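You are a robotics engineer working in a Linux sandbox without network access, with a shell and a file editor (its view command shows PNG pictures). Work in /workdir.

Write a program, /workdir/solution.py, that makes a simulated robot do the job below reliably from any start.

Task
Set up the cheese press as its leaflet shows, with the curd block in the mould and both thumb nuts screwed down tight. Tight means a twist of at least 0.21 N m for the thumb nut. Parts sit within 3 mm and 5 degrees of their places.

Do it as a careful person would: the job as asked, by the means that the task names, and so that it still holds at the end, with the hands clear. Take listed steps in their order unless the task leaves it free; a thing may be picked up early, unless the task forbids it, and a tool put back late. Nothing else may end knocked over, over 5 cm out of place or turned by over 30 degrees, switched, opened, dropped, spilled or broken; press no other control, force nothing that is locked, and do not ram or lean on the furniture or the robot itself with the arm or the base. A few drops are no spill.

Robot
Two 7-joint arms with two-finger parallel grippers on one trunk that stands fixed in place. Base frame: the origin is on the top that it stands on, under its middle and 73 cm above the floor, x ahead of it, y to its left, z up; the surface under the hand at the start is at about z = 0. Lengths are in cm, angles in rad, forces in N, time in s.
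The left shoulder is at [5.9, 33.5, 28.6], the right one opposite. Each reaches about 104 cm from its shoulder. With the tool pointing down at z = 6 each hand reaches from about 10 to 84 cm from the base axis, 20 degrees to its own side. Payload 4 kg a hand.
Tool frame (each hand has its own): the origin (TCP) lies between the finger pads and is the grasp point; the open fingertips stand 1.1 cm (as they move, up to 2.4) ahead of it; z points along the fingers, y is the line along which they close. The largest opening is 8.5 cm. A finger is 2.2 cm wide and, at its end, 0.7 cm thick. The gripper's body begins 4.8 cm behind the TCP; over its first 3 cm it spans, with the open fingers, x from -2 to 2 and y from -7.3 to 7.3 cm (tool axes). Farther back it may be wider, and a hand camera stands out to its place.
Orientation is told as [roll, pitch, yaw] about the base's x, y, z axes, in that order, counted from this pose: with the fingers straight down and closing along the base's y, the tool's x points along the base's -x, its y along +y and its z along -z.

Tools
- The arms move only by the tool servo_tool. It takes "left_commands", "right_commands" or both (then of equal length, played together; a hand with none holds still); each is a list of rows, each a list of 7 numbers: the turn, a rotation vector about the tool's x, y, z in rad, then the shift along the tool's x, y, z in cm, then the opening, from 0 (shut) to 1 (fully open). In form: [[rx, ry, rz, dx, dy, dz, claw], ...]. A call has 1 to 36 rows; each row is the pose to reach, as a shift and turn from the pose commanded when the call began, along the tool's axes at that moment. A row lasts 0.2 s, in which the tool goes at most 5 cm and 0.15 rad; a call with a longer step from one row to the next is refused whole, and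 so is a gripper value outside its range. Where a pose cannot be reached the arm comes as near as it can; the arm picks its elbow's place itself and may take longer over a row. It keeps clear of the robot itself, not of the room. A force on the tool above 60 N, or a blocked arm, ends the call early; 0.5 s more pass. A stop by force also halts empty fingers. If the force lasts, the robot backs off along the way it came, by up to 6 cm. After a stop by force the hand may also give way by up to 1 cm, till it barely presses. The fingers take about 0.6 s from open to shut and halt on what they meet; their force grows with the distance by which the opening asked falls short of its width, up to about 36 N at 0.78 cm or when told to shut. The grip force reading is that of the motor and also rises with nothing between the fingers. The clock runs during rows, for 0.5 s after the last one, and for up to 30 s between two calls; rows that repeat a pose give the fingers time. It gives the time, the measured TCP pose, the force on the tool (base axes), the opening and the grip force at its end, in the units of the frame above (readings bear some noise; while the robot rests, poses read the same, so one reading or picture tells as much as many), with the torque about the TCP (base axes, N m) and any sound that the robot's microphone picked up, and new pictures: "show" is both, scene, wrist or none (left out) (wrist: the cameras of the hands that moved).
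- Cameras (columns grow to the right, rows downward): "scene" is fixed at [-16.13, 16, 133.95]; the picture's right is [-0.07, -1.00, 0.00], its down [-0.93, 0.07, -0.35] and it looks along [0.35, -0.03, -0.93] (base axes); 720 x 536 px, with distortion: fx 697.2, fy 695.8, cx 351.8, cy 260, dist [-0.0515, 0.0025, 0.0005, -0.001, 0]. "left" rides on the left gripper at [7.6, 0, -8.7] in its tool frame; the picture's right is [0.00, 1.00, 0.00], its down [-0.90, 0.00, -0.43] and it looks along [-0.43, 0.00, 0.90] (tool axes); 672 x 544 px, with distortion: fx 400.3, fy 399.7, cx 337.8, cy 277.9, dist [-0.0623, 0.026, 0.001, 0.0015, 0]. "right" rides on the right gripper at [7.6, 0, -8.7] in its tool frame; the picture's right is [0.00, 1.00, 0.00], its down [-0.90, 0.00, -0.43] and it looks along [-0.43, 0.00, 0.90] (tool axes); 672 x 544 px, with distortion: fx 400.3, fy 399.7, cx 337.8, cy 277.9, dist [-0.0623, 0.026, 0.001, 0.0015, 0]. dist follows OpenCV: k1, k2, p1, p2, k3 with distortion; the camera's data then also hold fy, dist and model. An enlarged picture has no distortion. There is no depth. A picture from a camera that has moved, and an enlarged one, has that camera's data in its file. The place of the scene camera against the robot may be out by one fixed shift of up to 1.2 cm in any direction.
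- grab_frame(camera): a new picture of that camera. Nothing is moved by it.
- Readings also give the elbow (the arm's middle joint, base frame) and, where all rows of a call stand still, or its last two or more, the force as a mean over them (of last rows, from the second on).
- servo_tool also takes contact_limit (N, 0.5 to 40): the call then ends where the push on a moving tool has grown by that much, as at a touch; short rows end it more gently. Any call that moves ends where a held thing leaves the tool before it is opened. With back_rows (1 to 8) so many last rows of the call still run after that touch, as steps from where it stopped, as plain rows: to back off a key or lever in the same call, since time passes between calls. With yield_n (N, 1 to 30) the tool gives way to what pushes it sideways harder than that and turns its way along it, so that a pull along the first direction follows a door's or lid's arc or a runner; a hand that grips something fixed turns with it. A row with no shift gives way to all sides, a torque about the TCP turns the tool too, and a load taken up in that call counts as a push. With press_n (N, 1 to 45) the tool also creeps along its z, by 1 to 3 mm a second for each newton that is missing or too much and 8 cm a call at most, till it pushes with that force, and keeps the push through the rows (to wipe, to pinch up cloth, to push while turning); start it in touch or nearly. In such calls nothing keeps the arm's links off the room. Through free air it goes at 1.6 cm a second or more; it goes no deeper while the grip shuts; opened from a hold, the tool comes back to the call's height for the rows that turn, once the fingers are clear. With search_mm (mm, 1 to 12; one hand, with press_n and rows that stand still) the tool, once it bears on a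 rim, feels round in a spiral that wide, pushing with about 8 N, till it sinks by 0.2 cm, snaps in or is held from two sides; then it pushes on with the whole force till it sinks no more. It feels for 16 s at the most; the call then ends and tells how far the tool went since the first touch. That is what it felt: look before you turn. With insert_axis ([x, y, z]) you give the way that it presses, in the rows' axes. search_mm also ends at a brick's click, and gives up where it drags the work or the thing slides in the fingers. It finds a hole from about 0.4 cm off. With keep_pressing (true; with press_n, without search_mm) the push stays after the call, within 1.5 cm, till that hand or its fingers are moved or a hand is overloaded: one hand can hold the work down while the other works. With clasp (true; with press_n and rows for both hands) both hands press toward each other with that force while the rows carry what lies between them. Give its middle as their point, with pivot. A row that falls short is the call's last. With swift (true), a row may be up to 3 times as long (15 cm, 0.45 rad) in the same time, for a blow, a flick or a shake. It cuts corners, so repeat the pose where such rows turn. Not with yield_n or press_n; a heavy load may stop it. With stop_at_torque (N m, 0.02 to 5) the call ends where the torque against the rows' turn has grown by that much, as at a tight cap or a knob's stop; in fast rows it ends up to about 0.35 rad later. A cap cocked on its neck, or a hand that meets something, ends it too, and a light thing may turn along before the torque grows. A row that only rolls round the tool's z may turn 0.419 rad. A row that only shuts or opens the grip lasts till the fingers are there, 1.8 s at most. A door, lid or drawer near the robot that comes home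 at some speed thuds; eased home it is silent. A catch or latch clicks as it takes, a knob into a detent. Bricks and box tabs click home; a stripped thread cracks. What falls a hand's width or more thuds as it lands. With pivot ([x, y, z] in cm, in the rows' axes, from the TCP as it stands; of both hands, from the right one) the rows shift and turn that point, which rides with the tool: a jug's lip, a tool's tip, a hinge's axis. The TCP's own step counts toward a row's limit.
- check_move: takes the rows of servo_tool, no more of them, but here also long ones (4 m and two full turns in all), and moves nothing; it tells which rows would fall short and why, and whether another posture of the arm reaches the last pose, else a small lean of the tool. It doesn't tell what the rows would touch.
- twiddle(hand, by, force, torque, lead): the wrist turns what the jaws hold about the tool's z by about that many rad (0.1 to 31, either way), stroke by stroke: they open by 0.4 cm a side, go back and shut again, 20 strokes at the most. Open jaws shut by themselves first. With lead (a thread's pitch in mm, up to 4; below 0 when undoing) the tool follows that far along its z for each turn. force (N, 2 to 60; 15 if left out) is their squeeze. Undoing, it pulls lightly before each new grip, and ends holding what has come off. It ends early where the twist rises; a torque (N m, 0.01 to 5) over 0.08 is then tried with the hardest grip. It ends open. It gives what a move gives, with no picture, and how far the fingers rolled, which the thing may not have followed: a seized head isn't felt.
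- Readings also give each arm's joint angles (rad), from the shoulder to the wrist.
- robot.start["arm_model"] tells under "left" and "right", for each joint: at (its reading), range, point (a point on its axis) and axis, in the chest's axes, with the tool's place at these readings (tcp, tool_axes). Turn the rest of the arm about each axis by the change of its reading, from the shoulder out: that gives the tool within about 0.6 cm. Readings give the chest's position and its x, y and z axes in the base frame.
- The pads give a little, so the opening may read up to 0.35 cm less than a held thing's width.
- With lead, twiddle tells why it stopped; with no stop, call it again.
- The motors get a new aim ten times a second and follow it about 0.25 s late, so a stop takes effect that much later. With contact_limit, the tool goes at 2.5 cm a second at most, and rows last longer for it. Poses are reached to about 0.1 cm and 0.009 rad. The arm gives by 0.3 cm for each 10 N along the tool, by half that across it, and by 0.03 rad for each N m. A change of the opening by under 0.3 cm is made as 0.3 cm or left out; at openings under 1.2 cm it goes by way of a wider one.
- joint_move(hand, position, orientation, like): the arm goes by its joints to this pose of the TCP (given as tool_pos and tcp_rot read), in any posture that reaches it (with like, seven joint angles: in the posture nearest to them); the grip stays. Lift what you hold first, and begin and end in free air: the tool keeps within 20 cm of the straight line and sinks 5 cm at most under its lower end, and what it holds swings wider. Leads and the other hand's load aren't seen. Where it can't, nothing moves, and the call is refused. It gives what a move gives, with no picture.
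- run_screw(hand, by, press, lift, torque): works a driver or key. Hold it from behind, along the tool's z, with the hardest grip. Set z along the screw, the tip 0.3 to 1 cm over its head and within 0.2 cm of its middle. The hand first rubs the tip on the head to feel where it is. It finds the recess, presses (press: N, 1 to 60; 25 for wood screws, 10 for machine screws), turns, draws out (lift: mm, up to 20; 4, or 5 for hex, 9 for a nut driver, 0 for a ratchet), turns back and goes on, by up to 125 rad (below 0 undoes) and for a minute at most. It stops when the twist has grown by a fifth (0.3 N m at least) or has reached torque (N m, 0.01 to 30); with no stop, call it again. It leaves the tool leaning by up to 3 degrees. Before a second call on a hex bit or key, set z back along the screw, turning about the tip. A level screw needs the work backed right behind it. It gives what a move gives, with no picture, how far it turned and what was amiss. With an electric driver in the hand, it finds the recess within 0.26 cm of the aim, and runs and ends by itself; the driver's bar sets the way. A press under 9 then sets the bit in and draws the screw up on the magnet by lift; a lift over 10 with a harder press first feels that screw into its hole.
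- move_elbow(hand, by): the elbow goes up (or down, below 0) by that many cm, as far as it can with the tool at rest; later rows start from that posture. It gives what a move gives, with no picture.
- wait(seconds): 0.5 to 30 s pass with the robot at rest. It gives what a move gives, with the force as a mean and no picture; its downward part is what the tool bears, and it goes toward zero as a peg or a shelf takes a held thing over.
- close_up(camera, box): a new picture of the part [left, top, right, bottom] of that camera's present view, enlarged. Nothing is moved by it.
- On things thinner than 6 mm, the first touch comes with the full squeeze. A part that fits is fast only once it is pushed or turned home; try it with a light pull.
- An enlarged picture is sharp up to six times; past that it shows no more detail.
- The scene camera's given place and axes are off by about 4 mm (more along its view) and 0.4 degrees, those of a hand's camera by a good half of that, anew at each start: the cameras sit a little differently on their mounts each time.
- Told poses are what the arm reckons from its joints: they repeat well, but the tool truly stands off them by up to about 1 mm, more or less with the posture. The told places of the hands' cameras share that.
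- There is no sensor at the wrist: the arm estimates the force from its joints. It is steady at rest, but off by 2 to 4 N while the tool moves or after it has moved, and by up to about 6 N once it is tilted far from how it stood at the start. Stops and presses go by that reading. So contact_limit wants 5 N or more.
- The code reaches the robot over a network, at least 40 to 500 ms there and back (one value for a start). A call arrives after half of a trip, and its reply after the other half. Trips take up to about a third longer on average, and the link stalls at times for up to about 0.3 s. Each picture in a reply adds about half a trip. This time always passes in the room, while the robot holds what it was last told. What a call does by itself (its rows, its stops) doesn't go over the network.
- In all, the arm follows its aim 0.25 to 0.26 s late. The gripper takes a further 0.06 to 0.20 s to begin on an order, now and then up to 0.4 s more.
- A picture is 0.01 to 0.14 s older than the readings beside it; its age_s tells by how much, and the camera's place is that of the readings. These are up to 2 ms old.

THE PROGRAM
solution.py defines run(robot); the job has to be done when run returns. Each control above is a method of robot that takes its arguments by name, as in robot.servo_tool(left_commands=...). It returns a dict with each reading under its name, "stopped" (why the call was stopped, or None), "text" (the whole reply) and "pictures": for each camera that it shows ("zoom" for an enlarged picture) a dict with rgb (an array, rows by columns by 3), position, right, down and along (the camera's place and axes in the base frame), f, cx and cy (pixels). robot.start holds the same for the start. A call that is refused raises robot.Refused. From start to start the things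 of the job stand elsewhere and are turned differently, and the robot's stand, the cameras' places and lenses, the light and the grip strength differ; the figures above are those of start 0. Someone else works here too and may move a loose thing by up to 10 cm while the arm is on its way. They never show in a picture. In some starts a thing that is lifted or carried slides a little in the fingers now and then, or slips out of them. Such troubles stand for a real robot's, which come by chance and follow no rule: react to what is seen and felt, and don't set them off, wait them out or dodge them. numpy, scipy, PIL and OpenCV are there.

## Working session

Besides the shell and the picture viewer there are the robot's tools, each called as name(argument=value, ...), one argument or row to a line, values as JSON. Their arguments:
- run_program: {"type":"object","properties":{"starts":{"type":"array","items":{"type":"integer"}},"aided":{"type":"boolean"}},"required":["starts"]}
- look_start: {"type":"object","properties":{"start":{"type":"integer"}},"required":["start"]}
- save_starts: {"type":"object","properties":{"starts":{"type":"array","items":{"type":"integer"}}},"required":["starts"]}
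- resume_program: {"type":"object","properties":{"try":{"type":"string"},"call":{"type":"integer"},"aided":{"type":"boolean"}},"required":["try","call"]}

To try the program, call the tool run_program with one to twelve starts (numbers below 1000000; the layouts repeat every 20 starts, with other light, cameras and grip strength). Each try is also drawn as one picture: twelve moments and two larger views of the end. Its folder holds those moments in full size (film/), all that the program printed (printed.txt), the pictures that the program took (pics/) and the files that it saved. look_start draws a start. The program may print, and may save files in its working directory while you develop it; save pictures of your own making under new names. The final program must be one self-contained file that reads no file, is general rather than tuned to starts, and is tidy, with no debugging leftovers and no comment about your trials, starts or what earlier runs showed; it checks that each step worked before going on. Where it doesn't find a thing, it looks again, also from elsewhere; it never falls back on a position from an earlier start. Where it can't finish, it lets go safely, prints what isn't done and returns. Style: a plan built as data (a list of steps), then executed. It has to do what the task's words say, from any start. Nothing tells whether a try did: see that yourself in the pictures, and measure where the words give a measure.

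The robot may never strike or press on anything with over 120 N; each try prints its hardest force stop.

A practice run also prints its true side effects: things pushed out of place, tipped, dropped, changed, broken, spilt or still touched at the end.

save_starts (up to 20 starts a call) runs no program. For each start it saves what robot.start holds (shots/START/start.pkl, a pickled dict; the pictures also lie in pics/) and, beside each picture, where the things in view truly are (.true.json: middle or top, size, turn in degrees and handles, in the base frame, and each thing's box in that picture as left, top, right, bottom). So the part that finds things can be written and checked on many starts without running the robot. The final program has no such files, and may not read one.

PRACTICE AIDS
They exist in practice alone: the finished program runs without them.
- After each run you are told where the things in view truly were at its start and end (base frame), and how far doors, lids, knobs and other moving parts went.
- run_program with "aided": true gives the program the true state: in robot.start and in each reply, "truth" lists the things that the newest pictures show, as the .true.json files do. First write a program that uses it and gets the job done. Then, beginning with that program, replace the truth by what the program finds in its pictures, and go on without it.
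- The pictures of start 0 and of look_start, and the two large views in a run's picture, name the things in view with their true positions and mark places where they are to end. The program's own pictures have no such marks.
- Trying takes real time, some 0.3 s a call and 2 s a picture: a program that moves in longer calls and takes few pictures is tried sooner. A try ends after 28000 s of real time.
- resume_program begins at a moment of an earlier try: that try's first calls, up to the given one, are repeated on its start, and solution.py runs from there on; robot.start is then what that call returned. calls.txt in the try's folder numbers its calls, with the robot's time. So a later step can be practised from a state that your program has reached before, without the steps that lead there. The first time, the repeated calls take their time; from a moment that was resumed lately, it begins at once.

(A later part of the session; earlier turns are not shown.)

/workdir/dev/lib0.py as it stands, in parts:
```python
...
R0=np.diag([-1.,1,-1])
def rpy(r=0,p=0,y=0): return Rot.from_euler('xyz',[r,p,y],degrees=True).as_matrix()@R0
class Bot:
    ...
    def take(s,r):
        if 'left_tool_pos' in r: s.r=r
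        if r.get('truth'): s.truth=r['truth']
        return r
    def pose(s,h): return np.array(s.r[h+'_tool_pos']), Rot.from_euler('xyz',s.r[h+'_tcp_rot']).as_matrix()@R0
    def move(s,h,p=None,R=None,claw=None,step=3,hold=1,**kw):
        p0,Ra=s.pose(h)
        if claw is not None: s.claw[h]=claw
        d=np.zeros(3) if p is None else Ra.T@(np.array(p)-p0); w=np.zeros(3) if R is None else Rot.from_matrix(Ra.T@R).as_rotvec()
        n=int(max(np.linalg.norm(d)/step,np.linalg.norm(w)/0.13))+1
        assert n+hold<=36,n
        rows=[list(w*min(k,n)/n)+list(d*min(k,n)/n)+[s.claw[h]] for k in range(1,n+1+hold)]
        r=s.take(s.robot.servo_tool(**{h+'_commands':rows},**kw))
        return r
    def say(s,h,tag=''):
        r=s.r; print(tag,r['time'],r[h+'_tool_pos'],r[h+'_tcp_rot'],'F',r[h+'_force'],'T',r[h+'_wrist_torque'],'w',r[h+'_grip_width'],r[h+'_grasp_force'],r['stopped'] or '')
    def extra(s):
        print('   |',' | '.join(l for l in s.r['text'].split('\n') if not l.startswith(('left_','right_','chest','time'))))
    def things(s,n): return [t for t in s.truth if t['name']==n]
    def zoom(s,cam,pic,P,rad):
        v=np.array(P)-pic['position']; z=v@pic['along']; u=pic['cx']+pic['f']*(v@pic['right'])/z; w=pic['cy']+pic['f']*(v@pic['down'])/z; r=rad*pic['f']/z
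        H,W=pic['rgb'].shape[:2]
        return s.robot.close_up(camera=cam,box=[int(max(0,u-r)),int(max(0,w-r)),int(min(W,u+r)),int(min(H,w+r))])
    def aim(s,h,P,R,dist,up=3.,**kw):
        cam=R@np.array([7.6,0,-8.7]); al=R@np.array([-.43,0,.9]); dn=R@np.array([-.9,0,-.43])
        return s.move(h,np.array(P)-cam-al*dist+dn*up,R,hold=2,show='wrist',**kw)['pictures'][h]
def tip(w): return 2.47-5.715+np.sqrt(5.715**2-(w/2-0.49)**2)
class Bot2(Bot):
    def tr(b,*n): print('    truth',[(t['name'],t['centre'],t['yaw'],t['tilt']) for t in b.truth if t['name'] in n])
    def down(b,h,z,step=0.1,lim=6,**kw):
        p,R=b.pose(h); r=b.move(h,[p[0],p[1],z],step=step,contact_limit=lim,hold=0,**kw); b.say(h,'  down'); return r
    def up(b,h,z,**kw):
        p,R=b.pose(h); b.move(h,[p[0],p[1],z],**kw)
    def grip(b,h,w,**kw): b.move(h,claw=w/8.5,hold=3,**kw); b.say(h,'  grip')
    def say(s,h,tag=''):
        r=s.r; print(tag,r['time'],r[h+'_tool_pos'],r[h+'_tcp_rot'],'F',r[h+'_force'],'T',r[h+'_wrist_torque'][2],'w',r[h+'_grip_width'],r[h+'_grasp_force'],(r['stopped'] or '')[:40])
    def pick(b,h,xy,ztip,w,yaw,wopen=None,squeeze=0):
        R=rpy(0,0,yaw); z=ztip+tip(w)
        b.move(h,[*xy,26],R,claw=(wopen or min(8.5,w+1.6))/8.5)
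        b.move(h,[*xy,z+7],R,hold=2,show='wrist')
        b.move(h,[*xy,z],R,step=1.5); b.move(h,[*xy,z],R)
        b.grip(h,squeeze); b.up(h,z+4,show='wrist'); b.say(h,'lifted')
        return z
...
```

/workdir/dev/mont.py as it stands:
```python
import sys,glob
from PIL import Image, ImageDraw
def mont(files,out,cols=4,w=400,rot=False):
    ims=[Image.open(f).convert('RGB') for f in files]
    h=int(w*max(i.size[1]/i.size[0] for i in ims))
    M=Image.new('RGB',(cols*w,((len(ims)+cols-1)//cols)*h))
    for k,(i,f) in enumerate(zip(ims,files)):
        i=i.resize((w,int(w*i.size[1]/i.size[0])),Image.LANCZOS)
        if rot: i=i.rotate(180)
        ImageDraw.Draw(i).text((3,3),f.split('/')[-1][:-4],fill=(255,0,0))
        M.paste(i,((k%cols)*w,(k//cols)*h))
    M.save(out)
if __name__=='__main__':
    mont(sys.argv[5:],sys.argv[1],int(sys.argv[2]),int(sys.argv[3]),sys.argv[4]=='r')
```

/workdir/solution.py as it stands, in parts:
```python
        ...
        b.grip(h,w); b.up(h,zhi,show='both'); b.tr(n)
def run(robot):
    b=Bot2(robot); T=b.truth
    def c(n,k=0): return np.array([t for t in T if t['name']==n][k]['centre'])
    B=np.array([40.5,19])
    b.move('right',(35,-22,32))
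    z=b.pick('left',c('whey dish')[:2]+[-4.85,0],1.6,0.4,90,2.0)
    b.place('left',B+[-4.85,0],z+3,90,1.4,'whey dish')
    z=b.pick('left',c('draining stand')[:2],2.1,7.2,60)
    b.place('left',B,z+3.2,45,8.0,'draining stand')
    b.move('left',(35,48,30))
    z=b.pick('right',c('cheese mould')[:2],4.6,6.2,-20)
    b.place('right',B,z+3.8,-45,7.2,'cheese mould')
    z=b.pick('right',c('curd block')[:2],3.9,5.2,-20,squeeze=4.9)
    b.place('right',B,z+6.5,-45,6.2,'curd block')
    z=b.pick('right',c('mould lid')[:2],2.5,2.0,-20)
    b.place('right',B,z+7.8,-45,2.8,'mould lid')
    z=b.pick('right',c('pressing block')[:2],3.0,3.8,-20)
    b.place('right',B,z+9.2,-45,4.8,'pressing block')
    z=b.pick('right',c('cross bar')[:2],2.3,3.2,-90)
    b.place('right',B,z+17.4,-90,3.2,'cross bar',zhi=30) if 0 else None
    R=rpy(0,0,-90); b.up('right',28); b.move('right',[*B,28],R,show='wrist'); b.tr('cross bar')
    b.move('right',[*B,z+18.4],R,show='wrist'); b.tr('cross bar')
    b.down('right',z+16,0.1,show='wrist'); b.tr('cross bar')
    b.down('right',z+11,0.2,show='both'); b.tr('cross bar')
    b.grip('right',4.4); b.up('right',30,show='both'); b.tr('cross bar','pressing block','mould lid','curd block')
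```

```bash
cd /workdir; python3 - <<'E'
s=open('dev/lib0.py').read()
old=s[s.index("    def move(s,h"):s.index("    def say(s,h")]
new='''    def move(s,h,p=None,R=None,claw=None,step=3,hold=1,**kw):
        p0,Ra=s.pose(h)
        if claw is not None: s.claw[h]=claw
        p=p0 if p is None else np.array(p,float); R=Ra if R is None else R
        def split(M):
            t=M[:,2]; ax=np.cross([0,0,-1],t); sw=ax/max(np.linalg.norm(ax),1e-9)*np.arccos(np.clip(-t[2],-1,1))
            Y=Rot.from_rotvec(-sw).as_matrix()@M@R0; return sw,np.arctan2(Y[1,0],Y[0,0])
        (sa,ya),(sb,yb)=split(Ra),split(R); sg=1 if h=='left' else -1
        az=lambda q: np.arctan2(q[1]-33*sg,q[0]-6)
        dy=(yb-ya+np.pi)%(2*np.pi)-np.pi
        if abs(dy)>0.1 or np.linalg.norm((p-p0)[:2])>3:
            dy=min((dy+k*2*np.pi for k in(-1,0,1)),key=lambda d:abs(s.r[h+'_joint angles'][6]-sg*(d-(az(p)-az(p0)))))
        n=int(max(np.linalg.norm(p-p0)/step,(abs(dy)+np.linalg.norm(sb-sa))/0.14))+1
        path=[(p0+(p-p0)*u,Rot.from_rotvec(sa+(sb-sa)*u).as_matrix()@Rot.from_rotvec([0,0,ya+dy*u]).as_matrix()@R0) for u in [min(k,n)/n for k in range(1,n+1+hold)]]
        show=kw.pop('show',None)
        while path:
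            part,path=path[:36],path[36:]
            rows=[list(Rot.from_matrix(Ra.T@M).as_rotvec())+list(Ra.T@(q-p0))+[s.claw[h]] for q,M in part]
            if show and not path: kw['show']=show
            r=s.take(s.robot.servo_tool(**{h+'_commands':rows},**kw)); p0,Ra=part[-1]
            if r['stopped']: break
        return r
'''
open('dev/lib0.py','w').write(s.replace(old,new))
t=open('solution.py').read(); open('solution.py','w').write(open('dev/lib0.py').read()+t[t.index('def run(robot)'):])
E
```

```text
(no output)
```

run_program(
  starts=[18],
  aided=true,
)

```text
start 18: the program ran to its end; ended at 211 s after 93 calls; force stops 0; side effects: none; picture: runs/007_start18/film.png
truly, at the start (base frame, cm): whey dish middle [47.3, 38.8, 1.9], turned 78.0 degrees; draining stand middle [30.5, 46.8, 2.2], turned -5.0 degrees; cheese mould middle [47.9, 3.8, 3.8], turned -69.0 degrees; curd block middle [53.0, -13.5, 3.0], turned -4.0 degrees; mould lid middle [37.1, 0.4, 2.4], turned -54.0 degrees; pressing block middle [46.2, -11.0, 3.0], turned -105.0 degrees; cross bar middle [25.5, 19.0, 3.0], turned -90.0 degrees; spacer collar middle [26.1, 6.1, 1.6], turned 35.0 degrees; spacer collar middle [29.5, -1.5, 1.6], turned -90.0 degrees; thumb nut middle [24.2, -1.0, 1.8], turned -90.0 degrees; thumb nut middle [19.3, -16.9, 0.8], turned 121.0 degrees; lid middle [66.5, 61.0, 16.7], turned -90.0 degrees; lid middle [66.5, -23.0, 16.7], turned -90.0 degrees; glass storage jar middle [66.5, 61.0, 8.2], turned -90.0 degrees; teal t-shirt middle [38.8, -26.1, 3.2], its own corners (two of the hem, then the upper outer ends) [[30.9, -26.5, 0.1], [38.1, -25.7, 0.1], [43.7, -35.9, 0.1], [33.3, -18.4, 0.1]], the middle of its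 top edge [47.2, -28.3, 0.5], 20% lying open; glass storage jar middle [66.5, -23.0, 8.2], turned -90.0 degrees
truly, at the end (base frame, cm): whey dish middle [40.4, 19.0, 4.9], turned 78.0 degrees; draining stand middle [40.5, 19.0, 5.6], turned -20.0 degrees; cheese mould middle [31.2, 12.0, 4.0], turned 0.0 degrees; curd block middle [40.5, 19.0, 6.9], turned -29.0 degrees; mould lid middle [40.5, 19.0, 10.3], turned -79.0 degrees; pressing block middle [40.5, 19.0, 12.5], turned -130.0 degrees; cross bar middle [40.5, 19.0, 15.3], turned -90.0 degrees; spacer collar middle [26.1, 6.1, 1.6], turned 35.0 degrees; spacer collar middle [29.5, -1.5, 1.6], turned -90.0 degrees; thumb nut middle [24.2, -1.0, 1.8], turned -90.0 degrees; thumb nut middle [19.3, -16.9, 0.8], turned 121.0 degrees; cheese press base middle [40.5, 19.0, 10.3], turned -90.0 degrees; blue work board middle [37.0, 19.0, 1.1], turned -90.0 degrees; cheese press leaflet middle [64.9, 18.7, 13.3], turned -91.0 degrees; red napkin middle [36.5, 69.8, 1.7], its own corners [[34.4, 80.2, 0.1], [27.2, 68.5, 0.5], [35.6, 55.4, 2.6], [46.7, 75.4, 0.1]], 35% lying open; lid middle [66.5, 61.0, 16.7], turned -90.0 degrees
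   truth [('curd block', [40.4, 19.1, 14.5], -29.0, 0)]
  down 118.4 [40.49, 18.96, 11.62] [-0.002, -0.003, -0.789] F [-0.5, -0.6, 1.0] T 0.03 w 5.08 4.9 
    truth [('curd block', [40.5, 19.0, 8.6], -29.0, 0)]
  grip 120.1 [40.49, 18.96, 11.63] [-0.002, -0.003, -0.789] F [-0.6, -0.6, 1.8] T 0.06 w 6.23 0.0 
    truth [('curd block', [40.5, 19.0, 6.9], -29.0, 0)]
  grip 131.3 [37.12, 0.34, 4.97] [-0.003, 0.0, -0.356] F [-0.4, 0.2, 1.1] T -0.09 w 1.96 33.0 
lifted 132.5 [37.0, 0.39, 8.98] [-0.003, 0.0, -0.356] F [0.1, -0.4, 0.2] T 0.01 w 1.96 32.7 
    truth [('mould lid', [40.5, 19.0, 15.2], -79.0, 0)]
  down 146.2 [40.49, 19.02, 12.84] [0.0, -0.002, -0.787] F [-0.3, -1.7, 3.5] T 0.06 w 1.96 33.0 stopped in row 27 (right hand): the forc
    truth [('mould lid', [40.5, 19.1, 10.3], -79.0, 0)]
  grip 147.9 [40.47, 19.02, 12.81] [0.0, -0.002, -0.787] F [-0.4, -1.7, 2.3] T 0.07 w 2.83 0.0 
    truth [('mould lid', [40.5, 19.1, 10.3], -79.0, 0)]
  grip 161.1 [46.21, -11.0, 5.32] [0.0, -0.003, -0.347] F [0.0, -1.1, 0.9] T -0.05 w 3.8 33.1 
lifted 162.4 [46.18, -10.98, 9.29] [0.0, -0.003, -0.347] F [0.6, -1.1, -0.4] T -0.11 w 3.8 32.8 
    truth [('pressing block', [40.5, 19.0, 17.2], -131.0, 0)]
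  down 176.4 [40.54, 19.01, 14.79] [0.0, 0.0, -0.782] F [-0.2, -1.6, 4.2] T 0.06 w 3.8 32.6 stopped in row 27 (right hand): the forc
    truth [('pressing block', [40.5, 19.0, 12.5], -130.0, 0)]
  grip 178.1 [40.54, 19.01, 14.78] [0.0, 0.0, -0.782] F [-0.1, -1.4, 2.8] T 0.08 w 4.83 0.1 
    truth [('pressing block', [40.5, 19.0, 12.5], -130.0, 0)]
  grip 188.8 [25.49, 19.0, 4.65] [0.005, -0.004, -1.571] F [-0.4, 0.5, 1.6] T -0.04 w 3.2 32.8 
lifted 190.1 [25.52, 19.05, 8.71] [0.0, -0.002, -1.571] F [-1.3, 0.1, -0.7] T -0.12 w 3.2 32.4 
    truth [('cross bar', [40.5, 19.0, 26.4], -90.0, 0)]
    truth [('cross bar', [40.5, 19.0, 21.4], -90.0, 0)]
  down 201.5 [40.43, 19.02, 20.64] [0.0, -0.003, -1.571] F [-0.5, -0.2, 1.0] T -0.07 w 3.2 32.8 
    truth [('cross bar', [40.4, 19.0, 19.0], -90.0, 0)]
  down 206.5 [40.44, 19.06, 16.94] [0.002, 0.003, -1.571] F [0.4, -0.3, 2.7] T 0.0 w 3.2 32.6 stopped in row 22 (right hand): the forc
    truth [('cross bar', [40.4, 19.1, 15.3], -90.0, 2)]
  grip 208.5 [40.45, 19.06, 16.9] [0.002, 0.003, -1.571] F [-0.3, -0.1, 2.1] T 0.01 w 4.39 0.0 
    truth [('curd block', [40.5, 19.0, 6.9], -29.0, 0), ('mould lid', [40.5, 19.0, 10.3], -79.0, 0), ('pressing block', [40.5, 19.0, 12.5], -130.0, 0), ('cross bar', [40.5, 19.0, 15.3], -90.0, 0)]
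```

```bash
cd /workdir; head -27 runs/007_start18/printed.txt | cut -c1-150; ls runs/007_start18/pics/*.png | xargs -n1 basename | tr '\n' ' '; python3 dev/mont.py dev/a.png 6 320 r $(ls runs/007_start18/pics/*.png | grep -v scene | tail -n +3)
```

```text
  grip 16.2 [42.48, 38.8, 4.07] [0.005, -0.005, 1.569] F [0.0, -1.9, 1.4] T -0.12 w 0.28 28.0 
lifted 17.4 [42.42, 38.76, 8.06] [0.007, -0.005, 1.571] F [-1.0, -0.6, -3.2] T -0.23 w 0.28 28.5 
    truth [('whey dish', [40.4, 18.9, 9.9], 78.0, 1)]
  down 31.2 [35.65, 18.98, 7.06] [-0.002, -0.002, 1.572] F [0.5, -0.3, 1.7] T -0.11 w 0.28 28.1 stopped in row 27 (left hand): the force
    truth [('whey dish', [40.4, 19.0, 4.9], 78.0, 0)]
  grip 32.9 [35.65, 18.99, 7.06] [0.002, 0.002, 1.573] F [0.8, -1.7, 0.6] T -0.06 w 1.4 0.1 
    truth [('whey dish', [40.4, 19.0, 4.9], 78.0, 0)]
  grip 45.1 [30.5, 46.89, 3.67] [-0.002, -0.002, 1.047] F [-1.0, -2.1, -0.2] T -0.13 w 7.29 32.5 
lifted 46.3 [30.46, 46.82, 7.62] [-0.003, -0.002, 1.047] F [-0.1, -2.0, -3.0] T -0.28 w 7.29 32.7 
    truth [('draining stand', [40.3, 19.0, 10.4], -20.0, 0)]
  down 61.0 [40.52, 18.99, 7.09] [-0.002, 0.003, 0.783] F [0.1, -1.2, 1.2] T -0.14 w 7.29 32.6 stopped in row 27 (left hand): the force
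    truth [('draining stand', [40.5, 19.0, 5.6], -20.0, 0)]
  grip 62.8 [40.52, 19.0, 7.09] [0.0, 0.004, 0.786] F [0.5, -1.2, 0.5] T -0.15 w 7.96 0.0 
    truth [('draining stand', [40.5, 19.0, 5.6], -20.0, 0)]
  grip 77.9 [47.98, 3.68, 6.99] [-0.014, 0.0, -0.349] F [-0.8, -3.2, 8.7] T -0.06 w 1.15 33.5 
lifted 79.1 [47.89, 3.73, 9.93] [-0.002, 0.0, -0.349] F [-0.5, 0.2, -0.4] T 0.01 w 0.53 30.6 
    truth [('cheese mould', [38.5, 17.0, 11.6], -106.0, 0)]
  down 88.2 [40.63, 19.1, 13.13] [0.005, 0.002, -0.783] F [1.1, 0.1, 1.3] T -0.02 w 0.53 30.1 stopped in row 5 (right hand): the force
    truth [('cheese mould', [38.7, 17.1, 9.6], -105.0, 0)]
  grip 90.0 [40.57, 19.02, 13.08] [-0.002, 0.002, -0.784] F [-1.0, 0.1, -0.3] T -0.08 w 7.2 0.0 
    truth [('cheese mould', [31.2, 12.0, 4.0], 0.0, 90)]
  grip 101.8 [53.07, -13.52, 5.98] [0.0, 0.002, -0.356] F [-0.2, -0.1, 0.9] T -0.02 w 5.08 5.7 
lifted 103.0 [53.02, -13.5, 10.01] [0.002, 0.002, -0.356] F [0.1, -0.9, -1.0] T -0.08 w 5.08 5.6 
    truth [('curd block', [40.4, 19.1, 14.5], -29.0, 0)]
  down 118.4 [40.49, 18.96, 11.62] [-0.002, -0.003, -0.789] F [-0.5, -0.6, 1.0] T 0.03 w 5.08 4.9 
    truth [('curd block', [40.5, 19.0, 8.6], -29.0, 0)]
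  grip 120.1 [40.49, 18.96, 11.63] [-0.002, -0.003, -0.789] F [-0.6, -0.6, 1.8] T 0.06 w 6.23 0.0 
000_left.png 000_right.png 000_scene.png 004_left.png 009_left.png 013_left.png 015_left.png 018_left.png 018_scene.png 020_left.png 025_left.png 030_left.png 032_left.png 035_left.png 035_scene.png 039_right.png 044_right.png 048_right.png 053_right.png 053_scene.png 055_right.png 060_right.png 064_right.png 067_right.png 070_right.png 070_scene.png 072_right.png 077_right.png 081_right.png 083_right.png 086_right.png 086_scene.png 088_right.png 093_right.png 096_right.png 099_right.png 101_right.png 101_scene.png 103_right.png 107_right.png 110_right.png 111_right.png 112_right.png 114_right.png 114_scene.png 116_right.png 116_scene.png 
```

View /workdir/dev/a.png

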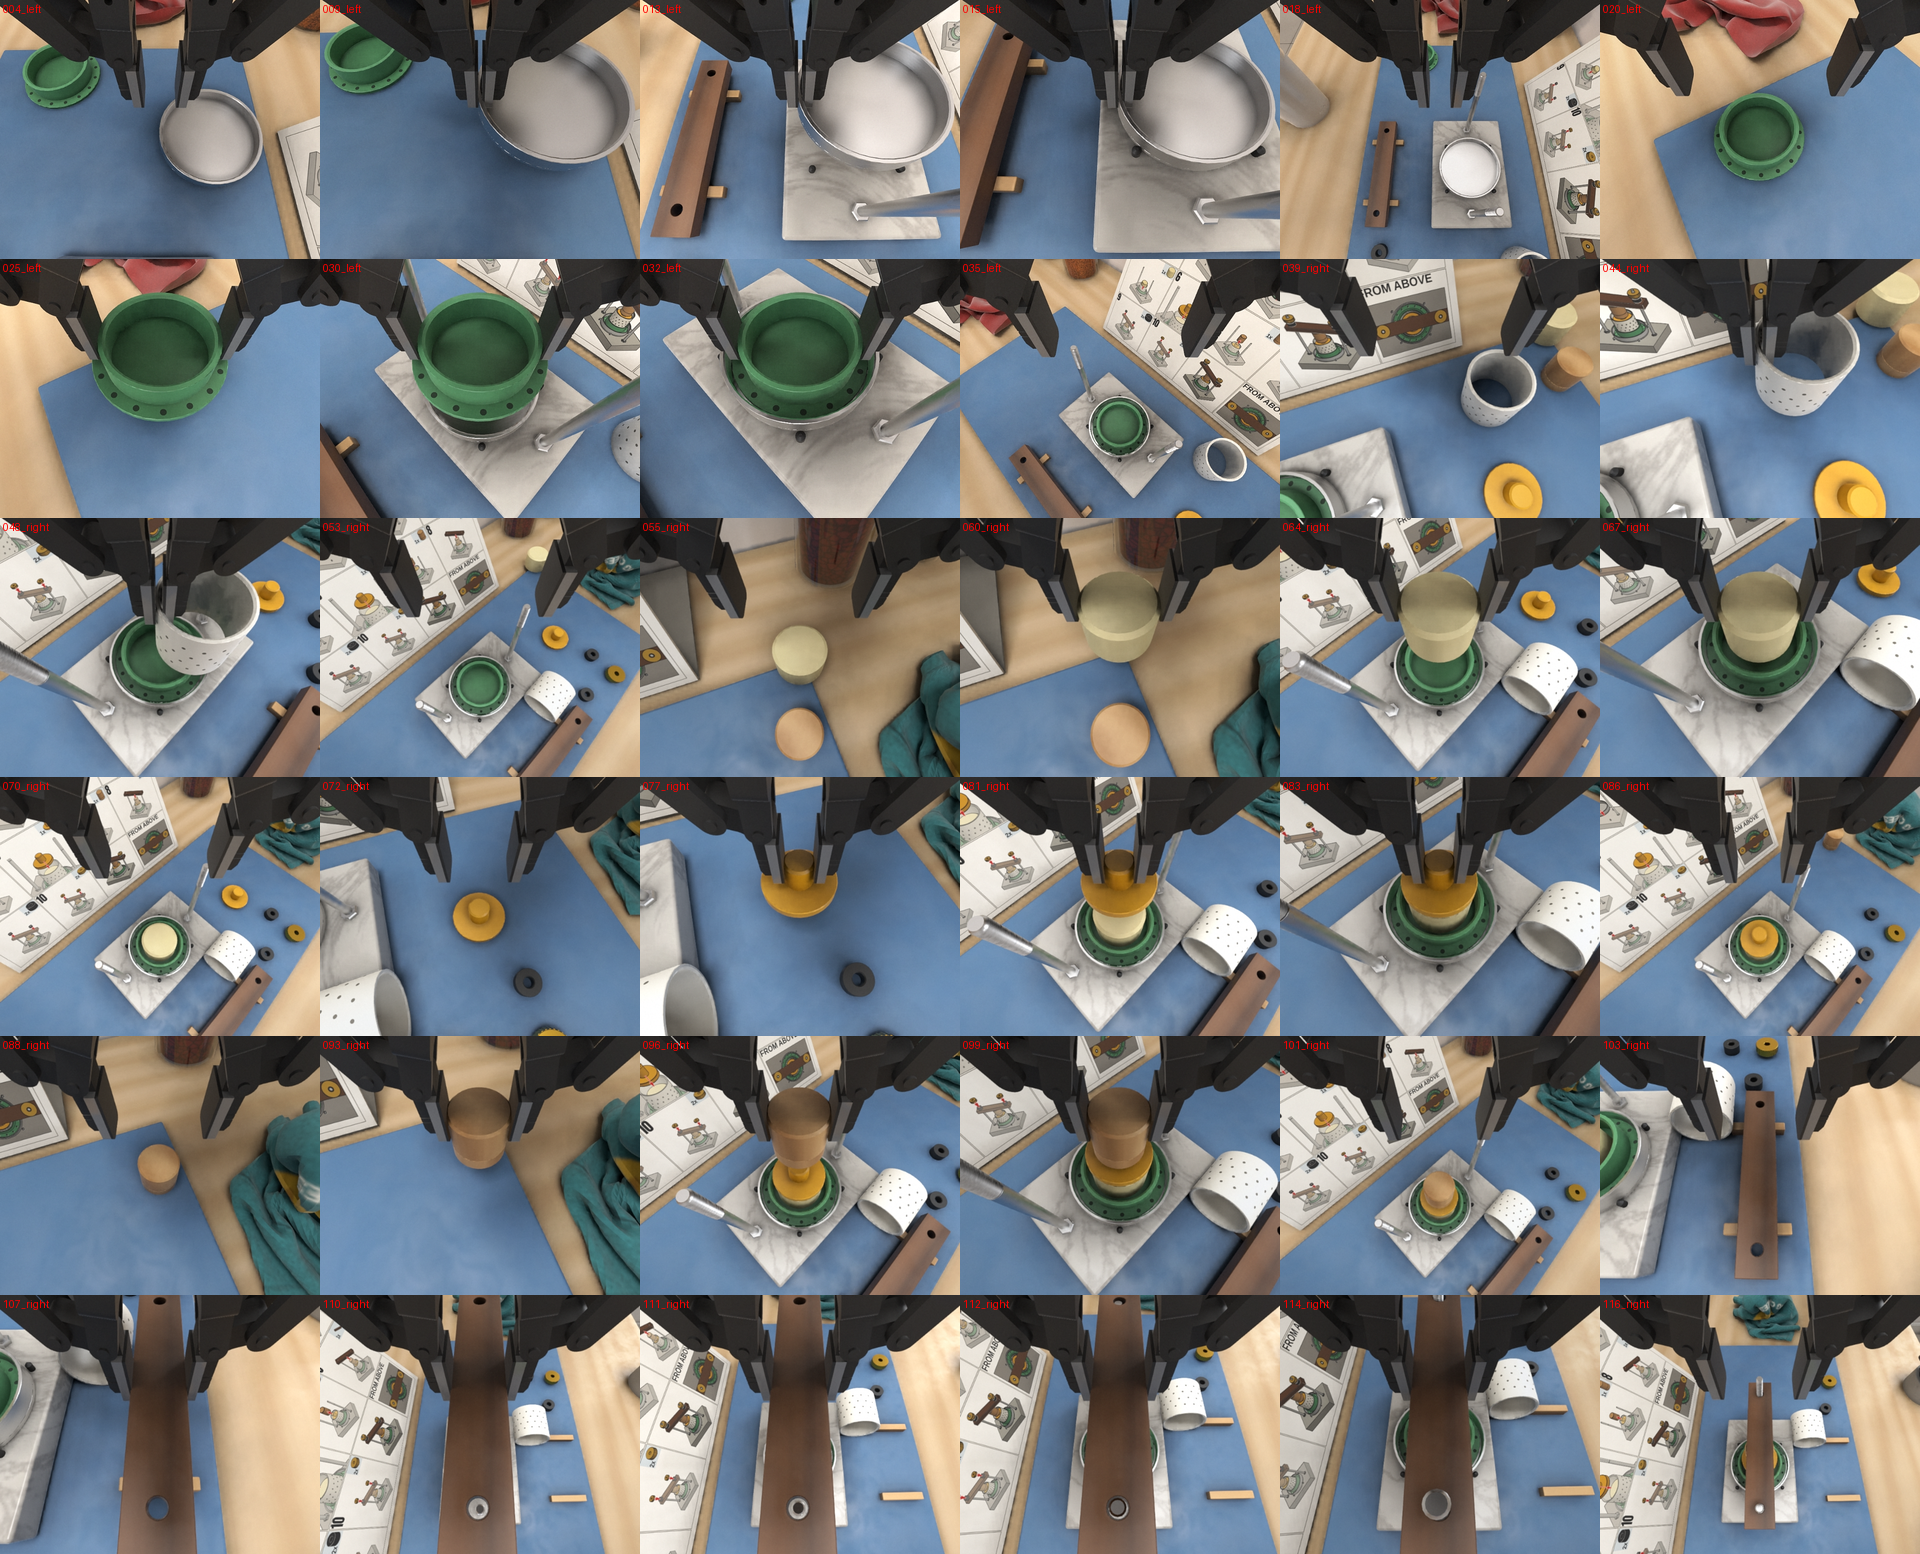

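```bash
cd /workdir; cat dev/lib0.py > solution.py; cat >> solution.py <<'E'
def run(robot):
    b=Bot2(robot); B=np.array([40.5,19])
    def mv(h,p,R): b.move(h,p,R); b.move(h,p,R)
    for h,xy,yaw,rod,yaw2,zb in (('right',(29.5,-1.5),-20,B-[0,7.5],-20,1),('left',(26.1,6.1),45,B+[0,7.5],45,1)):
        z=b.pick(h,xy,zb+0.2,2.4,yaw); R=rpy(0,0,yaw2); dz=z-zb
        b.up(h,28); b.move(h,[*rod,28],R); b.move(h,[*rod,23+dz],R,show='wrist'); mv(h,[*rod,20.2+dz],R)
        b.down(h,18.4+dz,0.1,show='wrist'); b.tr('spacer collar'); b.down(h,15.6+dz,0.1,show='wrist'); b.tr('spacer collar','cross bar')
        b.grip(h,3.4); b.up(h,28,show='wrist'); b.move(h,(35,-20 if h=='right' else 50,30),rpy(0,0,-20 if h=='right' else 60))
    for h,xy,yaw,rod,yaw2,zb in (('left',(24.2,-1),20,B+[0,7.5],45,1),('right',(19.3,-16.9),-20,B-[0,7.5],-20,0)):
        z=b.pick(h,xy,zb+0.4,3.2,yaw); R=rpy(0,0,yaw2); dz=z-zb
        b.up(h,28); b.move(h,[*rod,28],R); b.move(h,[*rod,23+dz],R,show='wrist'); mv(h,[*rod,20.2+dz],R)
        b.down(h,18+dz,0.07,show='wrist'); b.tr('thumb nut')
        for k in range(2):
            b.take(robot.twiddle(hand=h,by=6.28,force=15,lead=2.0)); b.say(h,'tw'); b.extra()
            b.move(h,show='wrist'); b.tr('thumb nut')
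        b.up(h,28,show='wrist'); b.move(h,(35,-20 if h=='right' else 50,30),rpy(0,0,-20 if h=='right' else 60))
    r=robot.check_move(left_commands=[[0,0,0,25,-40,20,1],[0,0,0,30,-60,25,1]]); print(r)
E
```

```text
(no output)
```

resume_program(
  try="runs/007_start18",
  call=93,
  aided=true,
)

```text
start 18: the program ran to its end; ended at 360 s after 69 calls; force stops 0; side effects: none; picture: runs/008_start18/film.png
truly, at the start (base frame, cm): whey dish middle [47.3, 38.8, 1.9], turned 78.0 degrees; draining stand middle [30.5, 46.8, 2.2], turned -5.0 degrees; cheese mould middle [47.9, 3.8, 3.8], turned -69.0 degrees; curd block middle [53.0, -13.5, 3.0], turned -4.0 degrees; mould lid middle [37.1, 0.4, 2.4], turned -54.0 degrees; pressing block middle [46.2, -11.0, 3.0], turned -105.0 degrees; cross bar middle [25.5, 19.0, 3.0], turned -90.0 degrees; spacer collar middle [26.1, 6.1, 1.6], turned 35.0 degrees; spacer collar middle [29.5, -1.5, 1.6], turned -90.0 degrees; thumb nut middle [24.2, -1.0, 1.8], turned -90.0 degrees; thumb nut middle [19.3, -16.9, 0.8], turned 121.0 degrees; lid middle [66.5, 61.0, 16.7], turned -90.0 degrees; lid middle [66.5, -23.0, 16.7], turned -90.0 degrees; glass storage jar middle [66.5, 61.0, 8.2], turned -90.0 degrees; teal t-shirt middle [38.8, -26.1, 3.2], its own corners (two of the hem, then the upper outer ends) [[30.9, -26.5, 0.1], [38.1, -25.7, 0.1], [43.7, -35.9, 0.1], [33.3, -18.4, 0.1]], the middle of its top edge [47.2, -28.3, 0.5], 20% lying open; glass storage jar middle [66.5, -23.0, 8.2], turned -90.0 degrees
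truly, at the end (base frame, cm): whey dish middle [40.4, 19.0, 4.9], turned 78.0 degrees; draining stand middle [40.5, 19.0, 5.6], turned -20.0 degrees; cheese mould middle [31.2, 12.0, 4.0], turned 0.0 degrees; curd block middle [40.5, 19.0, 6.9], turned -29.0 degrees; mould lid middle [40.5, 19.0, 10.3], turned -79.0 degrees; pressing block middle [40.5, 19.0, 12.5], turned -131.0 degrees; cross bar middle [40.5, 19.1, 15.3], turned -90.0 degrees; spacer collar middle [40.5, 26.2, 16.7], turned 27.0 degrees; spacer collar middle [42.2, -7.2, 1.6], turned 16.0 degrees; thumb nut middle [46.0, 54.4, 0.8], turned 68.0 degrees; thumb nut middle [19.3, -16.9, 0.8], turned 121.0 degrees; teal t-shirt middle [38.8, -26.1, 3.2], its own corners (two of the hem, then the upper outer ends) [[30.9, -26.5, 0.1], [38.1, -25.7, 0.1], [43.7, -35.9, 0.1], [33.3, -18.4, 0.1]], the middle of its top edge [47.2, -28.3, 0.5], 20% lying open; lid middle [66.5, -23.0, 16.7], turned -90.0 degrees; red napkin middle [36.6, 69.8, 1.7], its own corners [[34.4, 80.2, 0.1], [27.2, 68.5, 0.5], [35.6, 55.6, 2.8], [46.7, 75.4, 0.1]], 35% lying open; lid middle [66.5, 61.0, 16.7], turned -90.0 degrees; lid middle [66.5, -38.0, 16.7], turned -90.0 degrees
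 with the tool turned by [-0.262, -0.454, 0.0] rad about the base axes)', 'truth': [{'name': 'whey dish', 'centre': [40.4, 19.0, 4.9], 'size': [10.0, 10.0, 1.8], 'yaw': 78.0, 'tilt': 0, 'foot_top_z': [4.0, 5.8]}, {'name': 'draining stand', 'centre': [40.5, 19.0, 5.6], 'size': [9.1, 9.1, 2.4], 'yaw': -20.0, 'tilt': 0, 'foot_top_z': [4.4, 6.8]}, {'name': 'cheese mould', 'centre': [31.2, 12.0, 4.0], 'size': [6.2, 6.2, 5.6], 'yaw': 0.0, 'tilt': 90, 'foot_top_z': [0.4, 7.7]}, {'name': 'curd block', 'centre': [40.5, 19.0, 6.9], 'size': [5.2, 5.2, 4.0], 'yaw': -29.0, 'tilt': 0, 'foot_top_z': [4.9, 8.9]}, {'name': 'mould lid', 'centre': [40.5, 19.0, 10.3], 'size': [5.4, 5.4, 2.8], 'yaw': -79.0, 'tilt': 0, 'foot_top_z': [8.9, 11.7]}, {'name': 'pressing block', 'centre': [40.5, 19.0, 12.5], 'size': [3.8, 3.8, 4.0], 'yaw': -131.0, 'tilt': 0, 'foot_top_z': [10.5, 14.5]}, {'name': 'cross bar', 'centre': [40.5, 19.1, 15.3], 'size': [18.4, 3.2, 1.6], 'yaw': -90.0, 'tilt': 0, 'foot_top_z': [14.5, 16.1]}, {'name': 'spacer collar', 'centre': [40.5, 26.2, 16.7], 'size': [2.4, 2.4, 1.2], 'yaw': 27.0, 'tilt': 0, 'foot_top_z': [16.1, 17.3]}, {'name': 'spacer collar', 'centre': [42.2, -7.2, 1.6], 'size': [2.4, 2.4, 1.2], 'yaw': 16.0, 'tilt': 0, 'foot_top_z': [1.0, 2.2]}, {'name': 'thumb nut', 'centre': [46.0, 54.4, 0.8], 'size': [3.2, 3.2, 1.5], 'yaw': 68.0, 'tilt': 0, 'foot_top_z': [0.0, 1.5]}, {'name': 'thumb nut', 'centre': [19.3, -16.9, 0.8], 'size': [3.2, 3.2, 1.5], 'yaw': 121.0, 'tilt': 0, 'foot_top_z': [0.0, 1.5]}, {'name': 'teal t-shirt', 'centre': [38.8, -26.1, 3.2], 'corners': [[28.7, -21.0, 0.4], [43.5, -37.8, 0.8], [48.7, -30.5, 0.2], [31.7, -16.1, 0.4]], 'top_z': 11.1, 'own_corners': [[30.9, -26.5, 0.1], [38.1, -25.7, 0.1], [43.7, -35.9, 0.1], [33.3, -18.4, 0.1]], 'lies_open': 0.2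, 'neck': [47.2, -28.3, 0.5]}, {'name': 'lid', 'centre': [66.5, -23.0, 16.7], 'size': [10.0, 10.0, 2.5], 'yaw': -90.0, 'tilt': 0, 'foot_top_z': [15.4, 18.0]}, {'name': 'red napkin', 'centre': [36.6, 69.8, 1.7], 'corners': [[27.1, 75.6, 0.1], [35.6, 55.6, 2.8], [49.2, 67.8, 0.2], [34.4, 80.2, 0.1]], 'top_z': 6.0, 'own_corners': [[34.4, 80.2, 0.1], [27.2, 68.5, 0.5], [35.6, 55.6, 2.8], [46.7, 75.4, 0.1]], 'lies_open': 0.35}, {'name': 'lid', 'centre': [66.5, 61.0, 16.7], 'size': [10.0, 10.0, 2.5], 'yaw': -90.0, 'tilt': 0, 'foot_top_z': [15.4, 18.0]}, {'name': 'lid', 'centre': [66.5, -38.0, 16.7], 'size': [10.0, 10.0, 2.5], 'yaw': -90.0, 'tilt': 0, 'foot_top_z': [15.4, 18.0]}], 'pictures': {}}
```

```bash
cd /workdir; cut -c1-330 runs/008_start18/printed.txt | head -50 | sed 's/spacer collar/C/g; s/thumb nut/N/g'; tail -1 runs/008_start18/printed.txt | cut -c1-900
```

```text
  grip 220.1 [29.46, -1.49, 3.56] [0.003, -0.002, -0.349] F [-0.7, -0.6, 1.2] T -0.09 w 2.23 32.4 
lifted 221.3 [29.49, -1.51, 7.7] [0.003, -0.002, -0.349] F [-0.2, -1.1, 0.8] T 0.02 w 2.23 32.9 
  down 231.8 [40.48, 11.49, 22.06] [-0.005, 0.002, -0.349] F [-1.0, -1.2, 3.2] T 0.03 w 2.23 32.7 stopped in row 12 (right hand): the forc
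    truth [('C', [26.1, 6.1, 1.6], 35.0, 0), ('C', [40.6, 11.5, 20.2], -88.0, 0)]
  down 233.6 [40.48, 11.51, 22.06] [-0.005, 0.002, -0.349] F [-1.6, -0.4, 3.1] T -0.01 w 2.23 32.2 stopped in row 6 (right hand): the force
    truth [('cross bar', [40.5, 19.0, 15.3], -90.0, 0), ('C', [26.1, 6.1, 1.6], 35.0, 0), ('C', [40.6, 11.5, 20.2], -88.0, 0)]
  grip 235.2 [40.48, 11.51, 22.06] [-0.005, 0.002, -0.349] F [-1.5, -0.1, 2.4] T 0.03 w 3.45 0.1 
  grip 250.2 [26.11, 6.12, 3.66] [-0.002, 0.005, 0.787] F [0.7, -2.0, -0.4] T -0.11 w 2.37 32.5 
lifted 251.5 [26.07, 6.07, 7.6] [-0.002, 0.005, 0.787] F [1.2, -1.4, -0.6] T -0.16 w 2.37 32.7 
  down 262.7 [40.56, 26.41, 22.01] [-0.002, 0.003, 0.782] F [2.3, -1.8, -0.6] T -0.12 w 2.37 32.5 stopped in row 13 (left hand): the force
    truth [('C', [40.5, 26.4, 20.1], 33.0, 0), ('C', [42.2, -7.2, 1.6], 16.0, 0)]
  down 264.2 [40.55, 26.43, 22.03] [0.002, 0.004, 0.782] F [0.2, 0.1, -0.1] T -0.18 w 2.37 32.9 stopped in row 4 (left hand): the force 
    truth [('cross bar', [40.5, 19.0, 15.3], -90.0, 0), ('C', [40.5, 26.4, 20.1], 33.0, 0), ('C', [42.2, -7.2, 1.6], 16.0, 0)]
  grip 265.9 [40.55, 26.54, 22.05] [0.002, 0.004, 0.782] F [1.1, -0.6, -0.9] T -0.09 w 3.45 0.1 
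  grip 281.1 [24.19, -1.01, 3.79] [0.005, 0.002, 0.349] F [-1.1, -0.9, -2.4] T -0.17 w 3.15 32.7 
lifted 282.4 [24.19, -1.02, 7.75] [0.005, 0.002, 0.349] F [0.6, 0.1, -1.7] T 0.01 w 3.15 32.5 
  down 294.1 [40.49, 26.56, 22.35] [0.003, -0.002, 0.789] F [1.1, 0.4, -0.4] T -0.11 w 3.13 32.2 stopped in row 13 (left hand): the force
    truth [('N', [40.5, 26.6, 20.3], -64.0, 1), ('N', [19.3, -16.9, 0.8], 121.0, 0)]
tw 315.8 [40.58, 26.51, 21.99] [-0.002, 0.005, 2.007] F [-0.6, -1.1, 0.8] T -0.17 w 0.0 24.9 the grip shut on nothing
   | heard: thud | fingers rolled: 1.92 | strokes: 2 | stopped: the grip shut on nothing
    truth [('N', [46.0, 54.4, 0.8], 68.0, 0), ('N', [19.3, -16.9, 0.8], 121.0, 0)]
tw 319.0 [40.58, 26.51, 21.99] [-0.002, 0.005, 2.007] F [-0.6, -1.1, 0.9] T -0.16 w 0.0 25.7 the jaws are shut, and hold nothing
   | fingers rolled: 0.0 | strokes: 0 | stopped: the jaws are shut, and hold nothing
    truth [('N', [46.0, 54.4, 0.8], 68.0, 0), ('N', [19.3, -16.9, 0.8], 121.0, 0)]
  grip 334.1 [19.49, -16.71, 7.33] [-0.002, 0.005, -0.349] F [0.0, -0.9, 2.3] T 0.01 w 0.0 26.6 
lifted 335.3 [19.56, -16.63, 6.77] [-0.011, 0.01, -0.349] F [1.0, -2.2, 2.5] T -0.04 w 0.0 26.5 
  down 348.6 [40.52, 11.47, 21.97] [-0.002, 0.002, -0.342] F [0.0, -1.7, 3.2] T -0.1 w 0.0 26.5 stopped in row 19 (right hand): the forc
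    truth [('N', [46.0, 54.4, 0.8], 68.0, 0), ('N', [19.3, -16.9, 0.8], 121.0, 0)]
tw 350.8 [40.51, 11.48, 21.97] [-0.002, 0.002, -0.342] F [0.0, -1.7, 2.7] T -0.09 w 0.0 26.5 the jaws are shut, and hold nothing
   | fingers rolled: 0.0 | strokes: 0 | stopped: the jaws are shut, and hold nothing
    truth [('N', [46.0, 54.4, 0.8], 68.0, 0), ('N', [19.3, -16.9, 0.8], 121.0, 0)]
tw 354.0 [40.51, 11.48, 21.97] [-0.002, 0.002, -0.342] F [0.0, -1.6, 2.8] T -0.1 w 0.0 27.2 the jaws are shut, and hold nothing
   | fingers rolled: 0.0 | strokes: 0 | stopped: the jaws are shut, and hold nothing
    truth [('N', [46.0, 54.4, 0.8], 68.0, 0), ('N', [19.3, -16.9, 0.8], 121.0, 0)]
{'stopped': None, 'text': 'left hand would fall short: row 2 (row 2: joint 4 at its end (1 is at the shoulder); short by 3.7 cm and 0.0 rad; no clear posture reaches the last pose from here; it does with the tool turned by [-0.262, -0.454, 0.0] rad about the base axes)', 'left hand would fall short': 'row 2 (row 2: joint 4 at it
{'stopped': None, 'text': 'left hand would fall short: row 2 (row 2: joint 4 at its end (1 is at the shoulder); short by 3.7 cm and 0.0 rad; no clear posture reaches the last pose from here; it does with the tool turned by [-0.262, -0.454, 0.0] rad about the base axes)', 'left hand would fall short': 'row 2 (row 2: joint 4 at its end (1 is at the shoulder); short by 3.7 cm and 0.0 rad; no clear posture reaches the last pose from here; it does with the tool turned by [-0.262, -0.454, 0.0] rad about the base axes)', 'truth': [{'name': 'whey dish', 'centre': [40.4, 19.0, 4.9], 'size': [10.0, 10.0, 1.8], 'yaw': 78.0, 'tilt': 0, 'foot_top_z': [4.0, 5.8]}, {'name': 'draining stand', 'centre': [40.5, 19.0, 5.6], 'size': [9.1, 9.1, 2.4], 'yaw': -20.0, 'tilt': 0, 'foot_top_z': [4.4, 6.8]}, {'name':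 'cheese mould', 'centre': [31.2, 12.0, 4.0], 'size': [6.2, 6.2, 5.6], 'yaw': 0.0, 'tilt': 90, 'foot
```

```bash
cd /workdir; cat dev/lib0.py > solution.py; cat >> solution.py <<'E'
def run(robot):
    b=Bot2(robot); B=np.array([40.5,19])
    def mv(h,p,R): b.move(h,p,R); b.move(h,p,R)
    def tr(n): print('    ',[(t['centre'],t['yaw'],t['tilt']) for t in b.truth if t['name'] in (n,'cross bar') and t['centre'][2]>10])
    for h,xy,yaw,rod,yaw2,zb in (('right',(29.5,-1.5),-20,B-[0,7.2],-20,1),('left',(26.1,6.1),45,B+[0,7.2],45,1)):
        z=b.pick(h,xy,zb+0.2,2.4,yaw); R=rpy(0,0,yaw2); dz=z-zb
        b.up(h,28); b.move(h,[*rod,28],R); b.move(h,[*rod,23+dz],R,show='wrist'); mv(h,[*rod,20.2+dz],R)
        b.down(h,18.4+dz,0.1,show='wrist'); tr('spacer collar'); b.down(h,15.6+dz,0.1,show='wrist'); tr('spacer collar')
        b.grip(h,3.4); b.up(h,28,show='wrist'); b.move(h,(35,-20 if h=='right' else 50,30),rpy(0,0,-20 if h=='right' else 60))
    for h,xy,yaw,rod,yaw2,zb in (('right',(24.2,-1),-20,B-[0,7.2],-20,1),('left',(19.3,-16.9),20,B+[0,7.2],45,0)):
        z=b.pick(h,xy,zb+0.4,3.2,yaw); R=rpy(0,0,yaw2); dz=z-zb
        b.up(h,28); b.move(h,[*rod,28],R); b.move(h,[*rod,23+dz],R,show='wrist'); mv(h,[*rod,20.2+dz],R)
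        b.down(h,18+dz,0.07,show='wrist'); tr('thumb nut')
        for k in range(2):
            b.take(robot.twiddle(hand=h,by=6.28,force=15,lead=2.0)); b.say(h,'tw'); b.extra()
            b.move(h,show='wrist'); tr('thumb nut')
        b.up(h,28,show='wrist'); b.move(h,(35,-30 if h=='right' else 50,30),rpy(0,0,-20 if h=='right' else 60))
E
```

```text
(no output)
```

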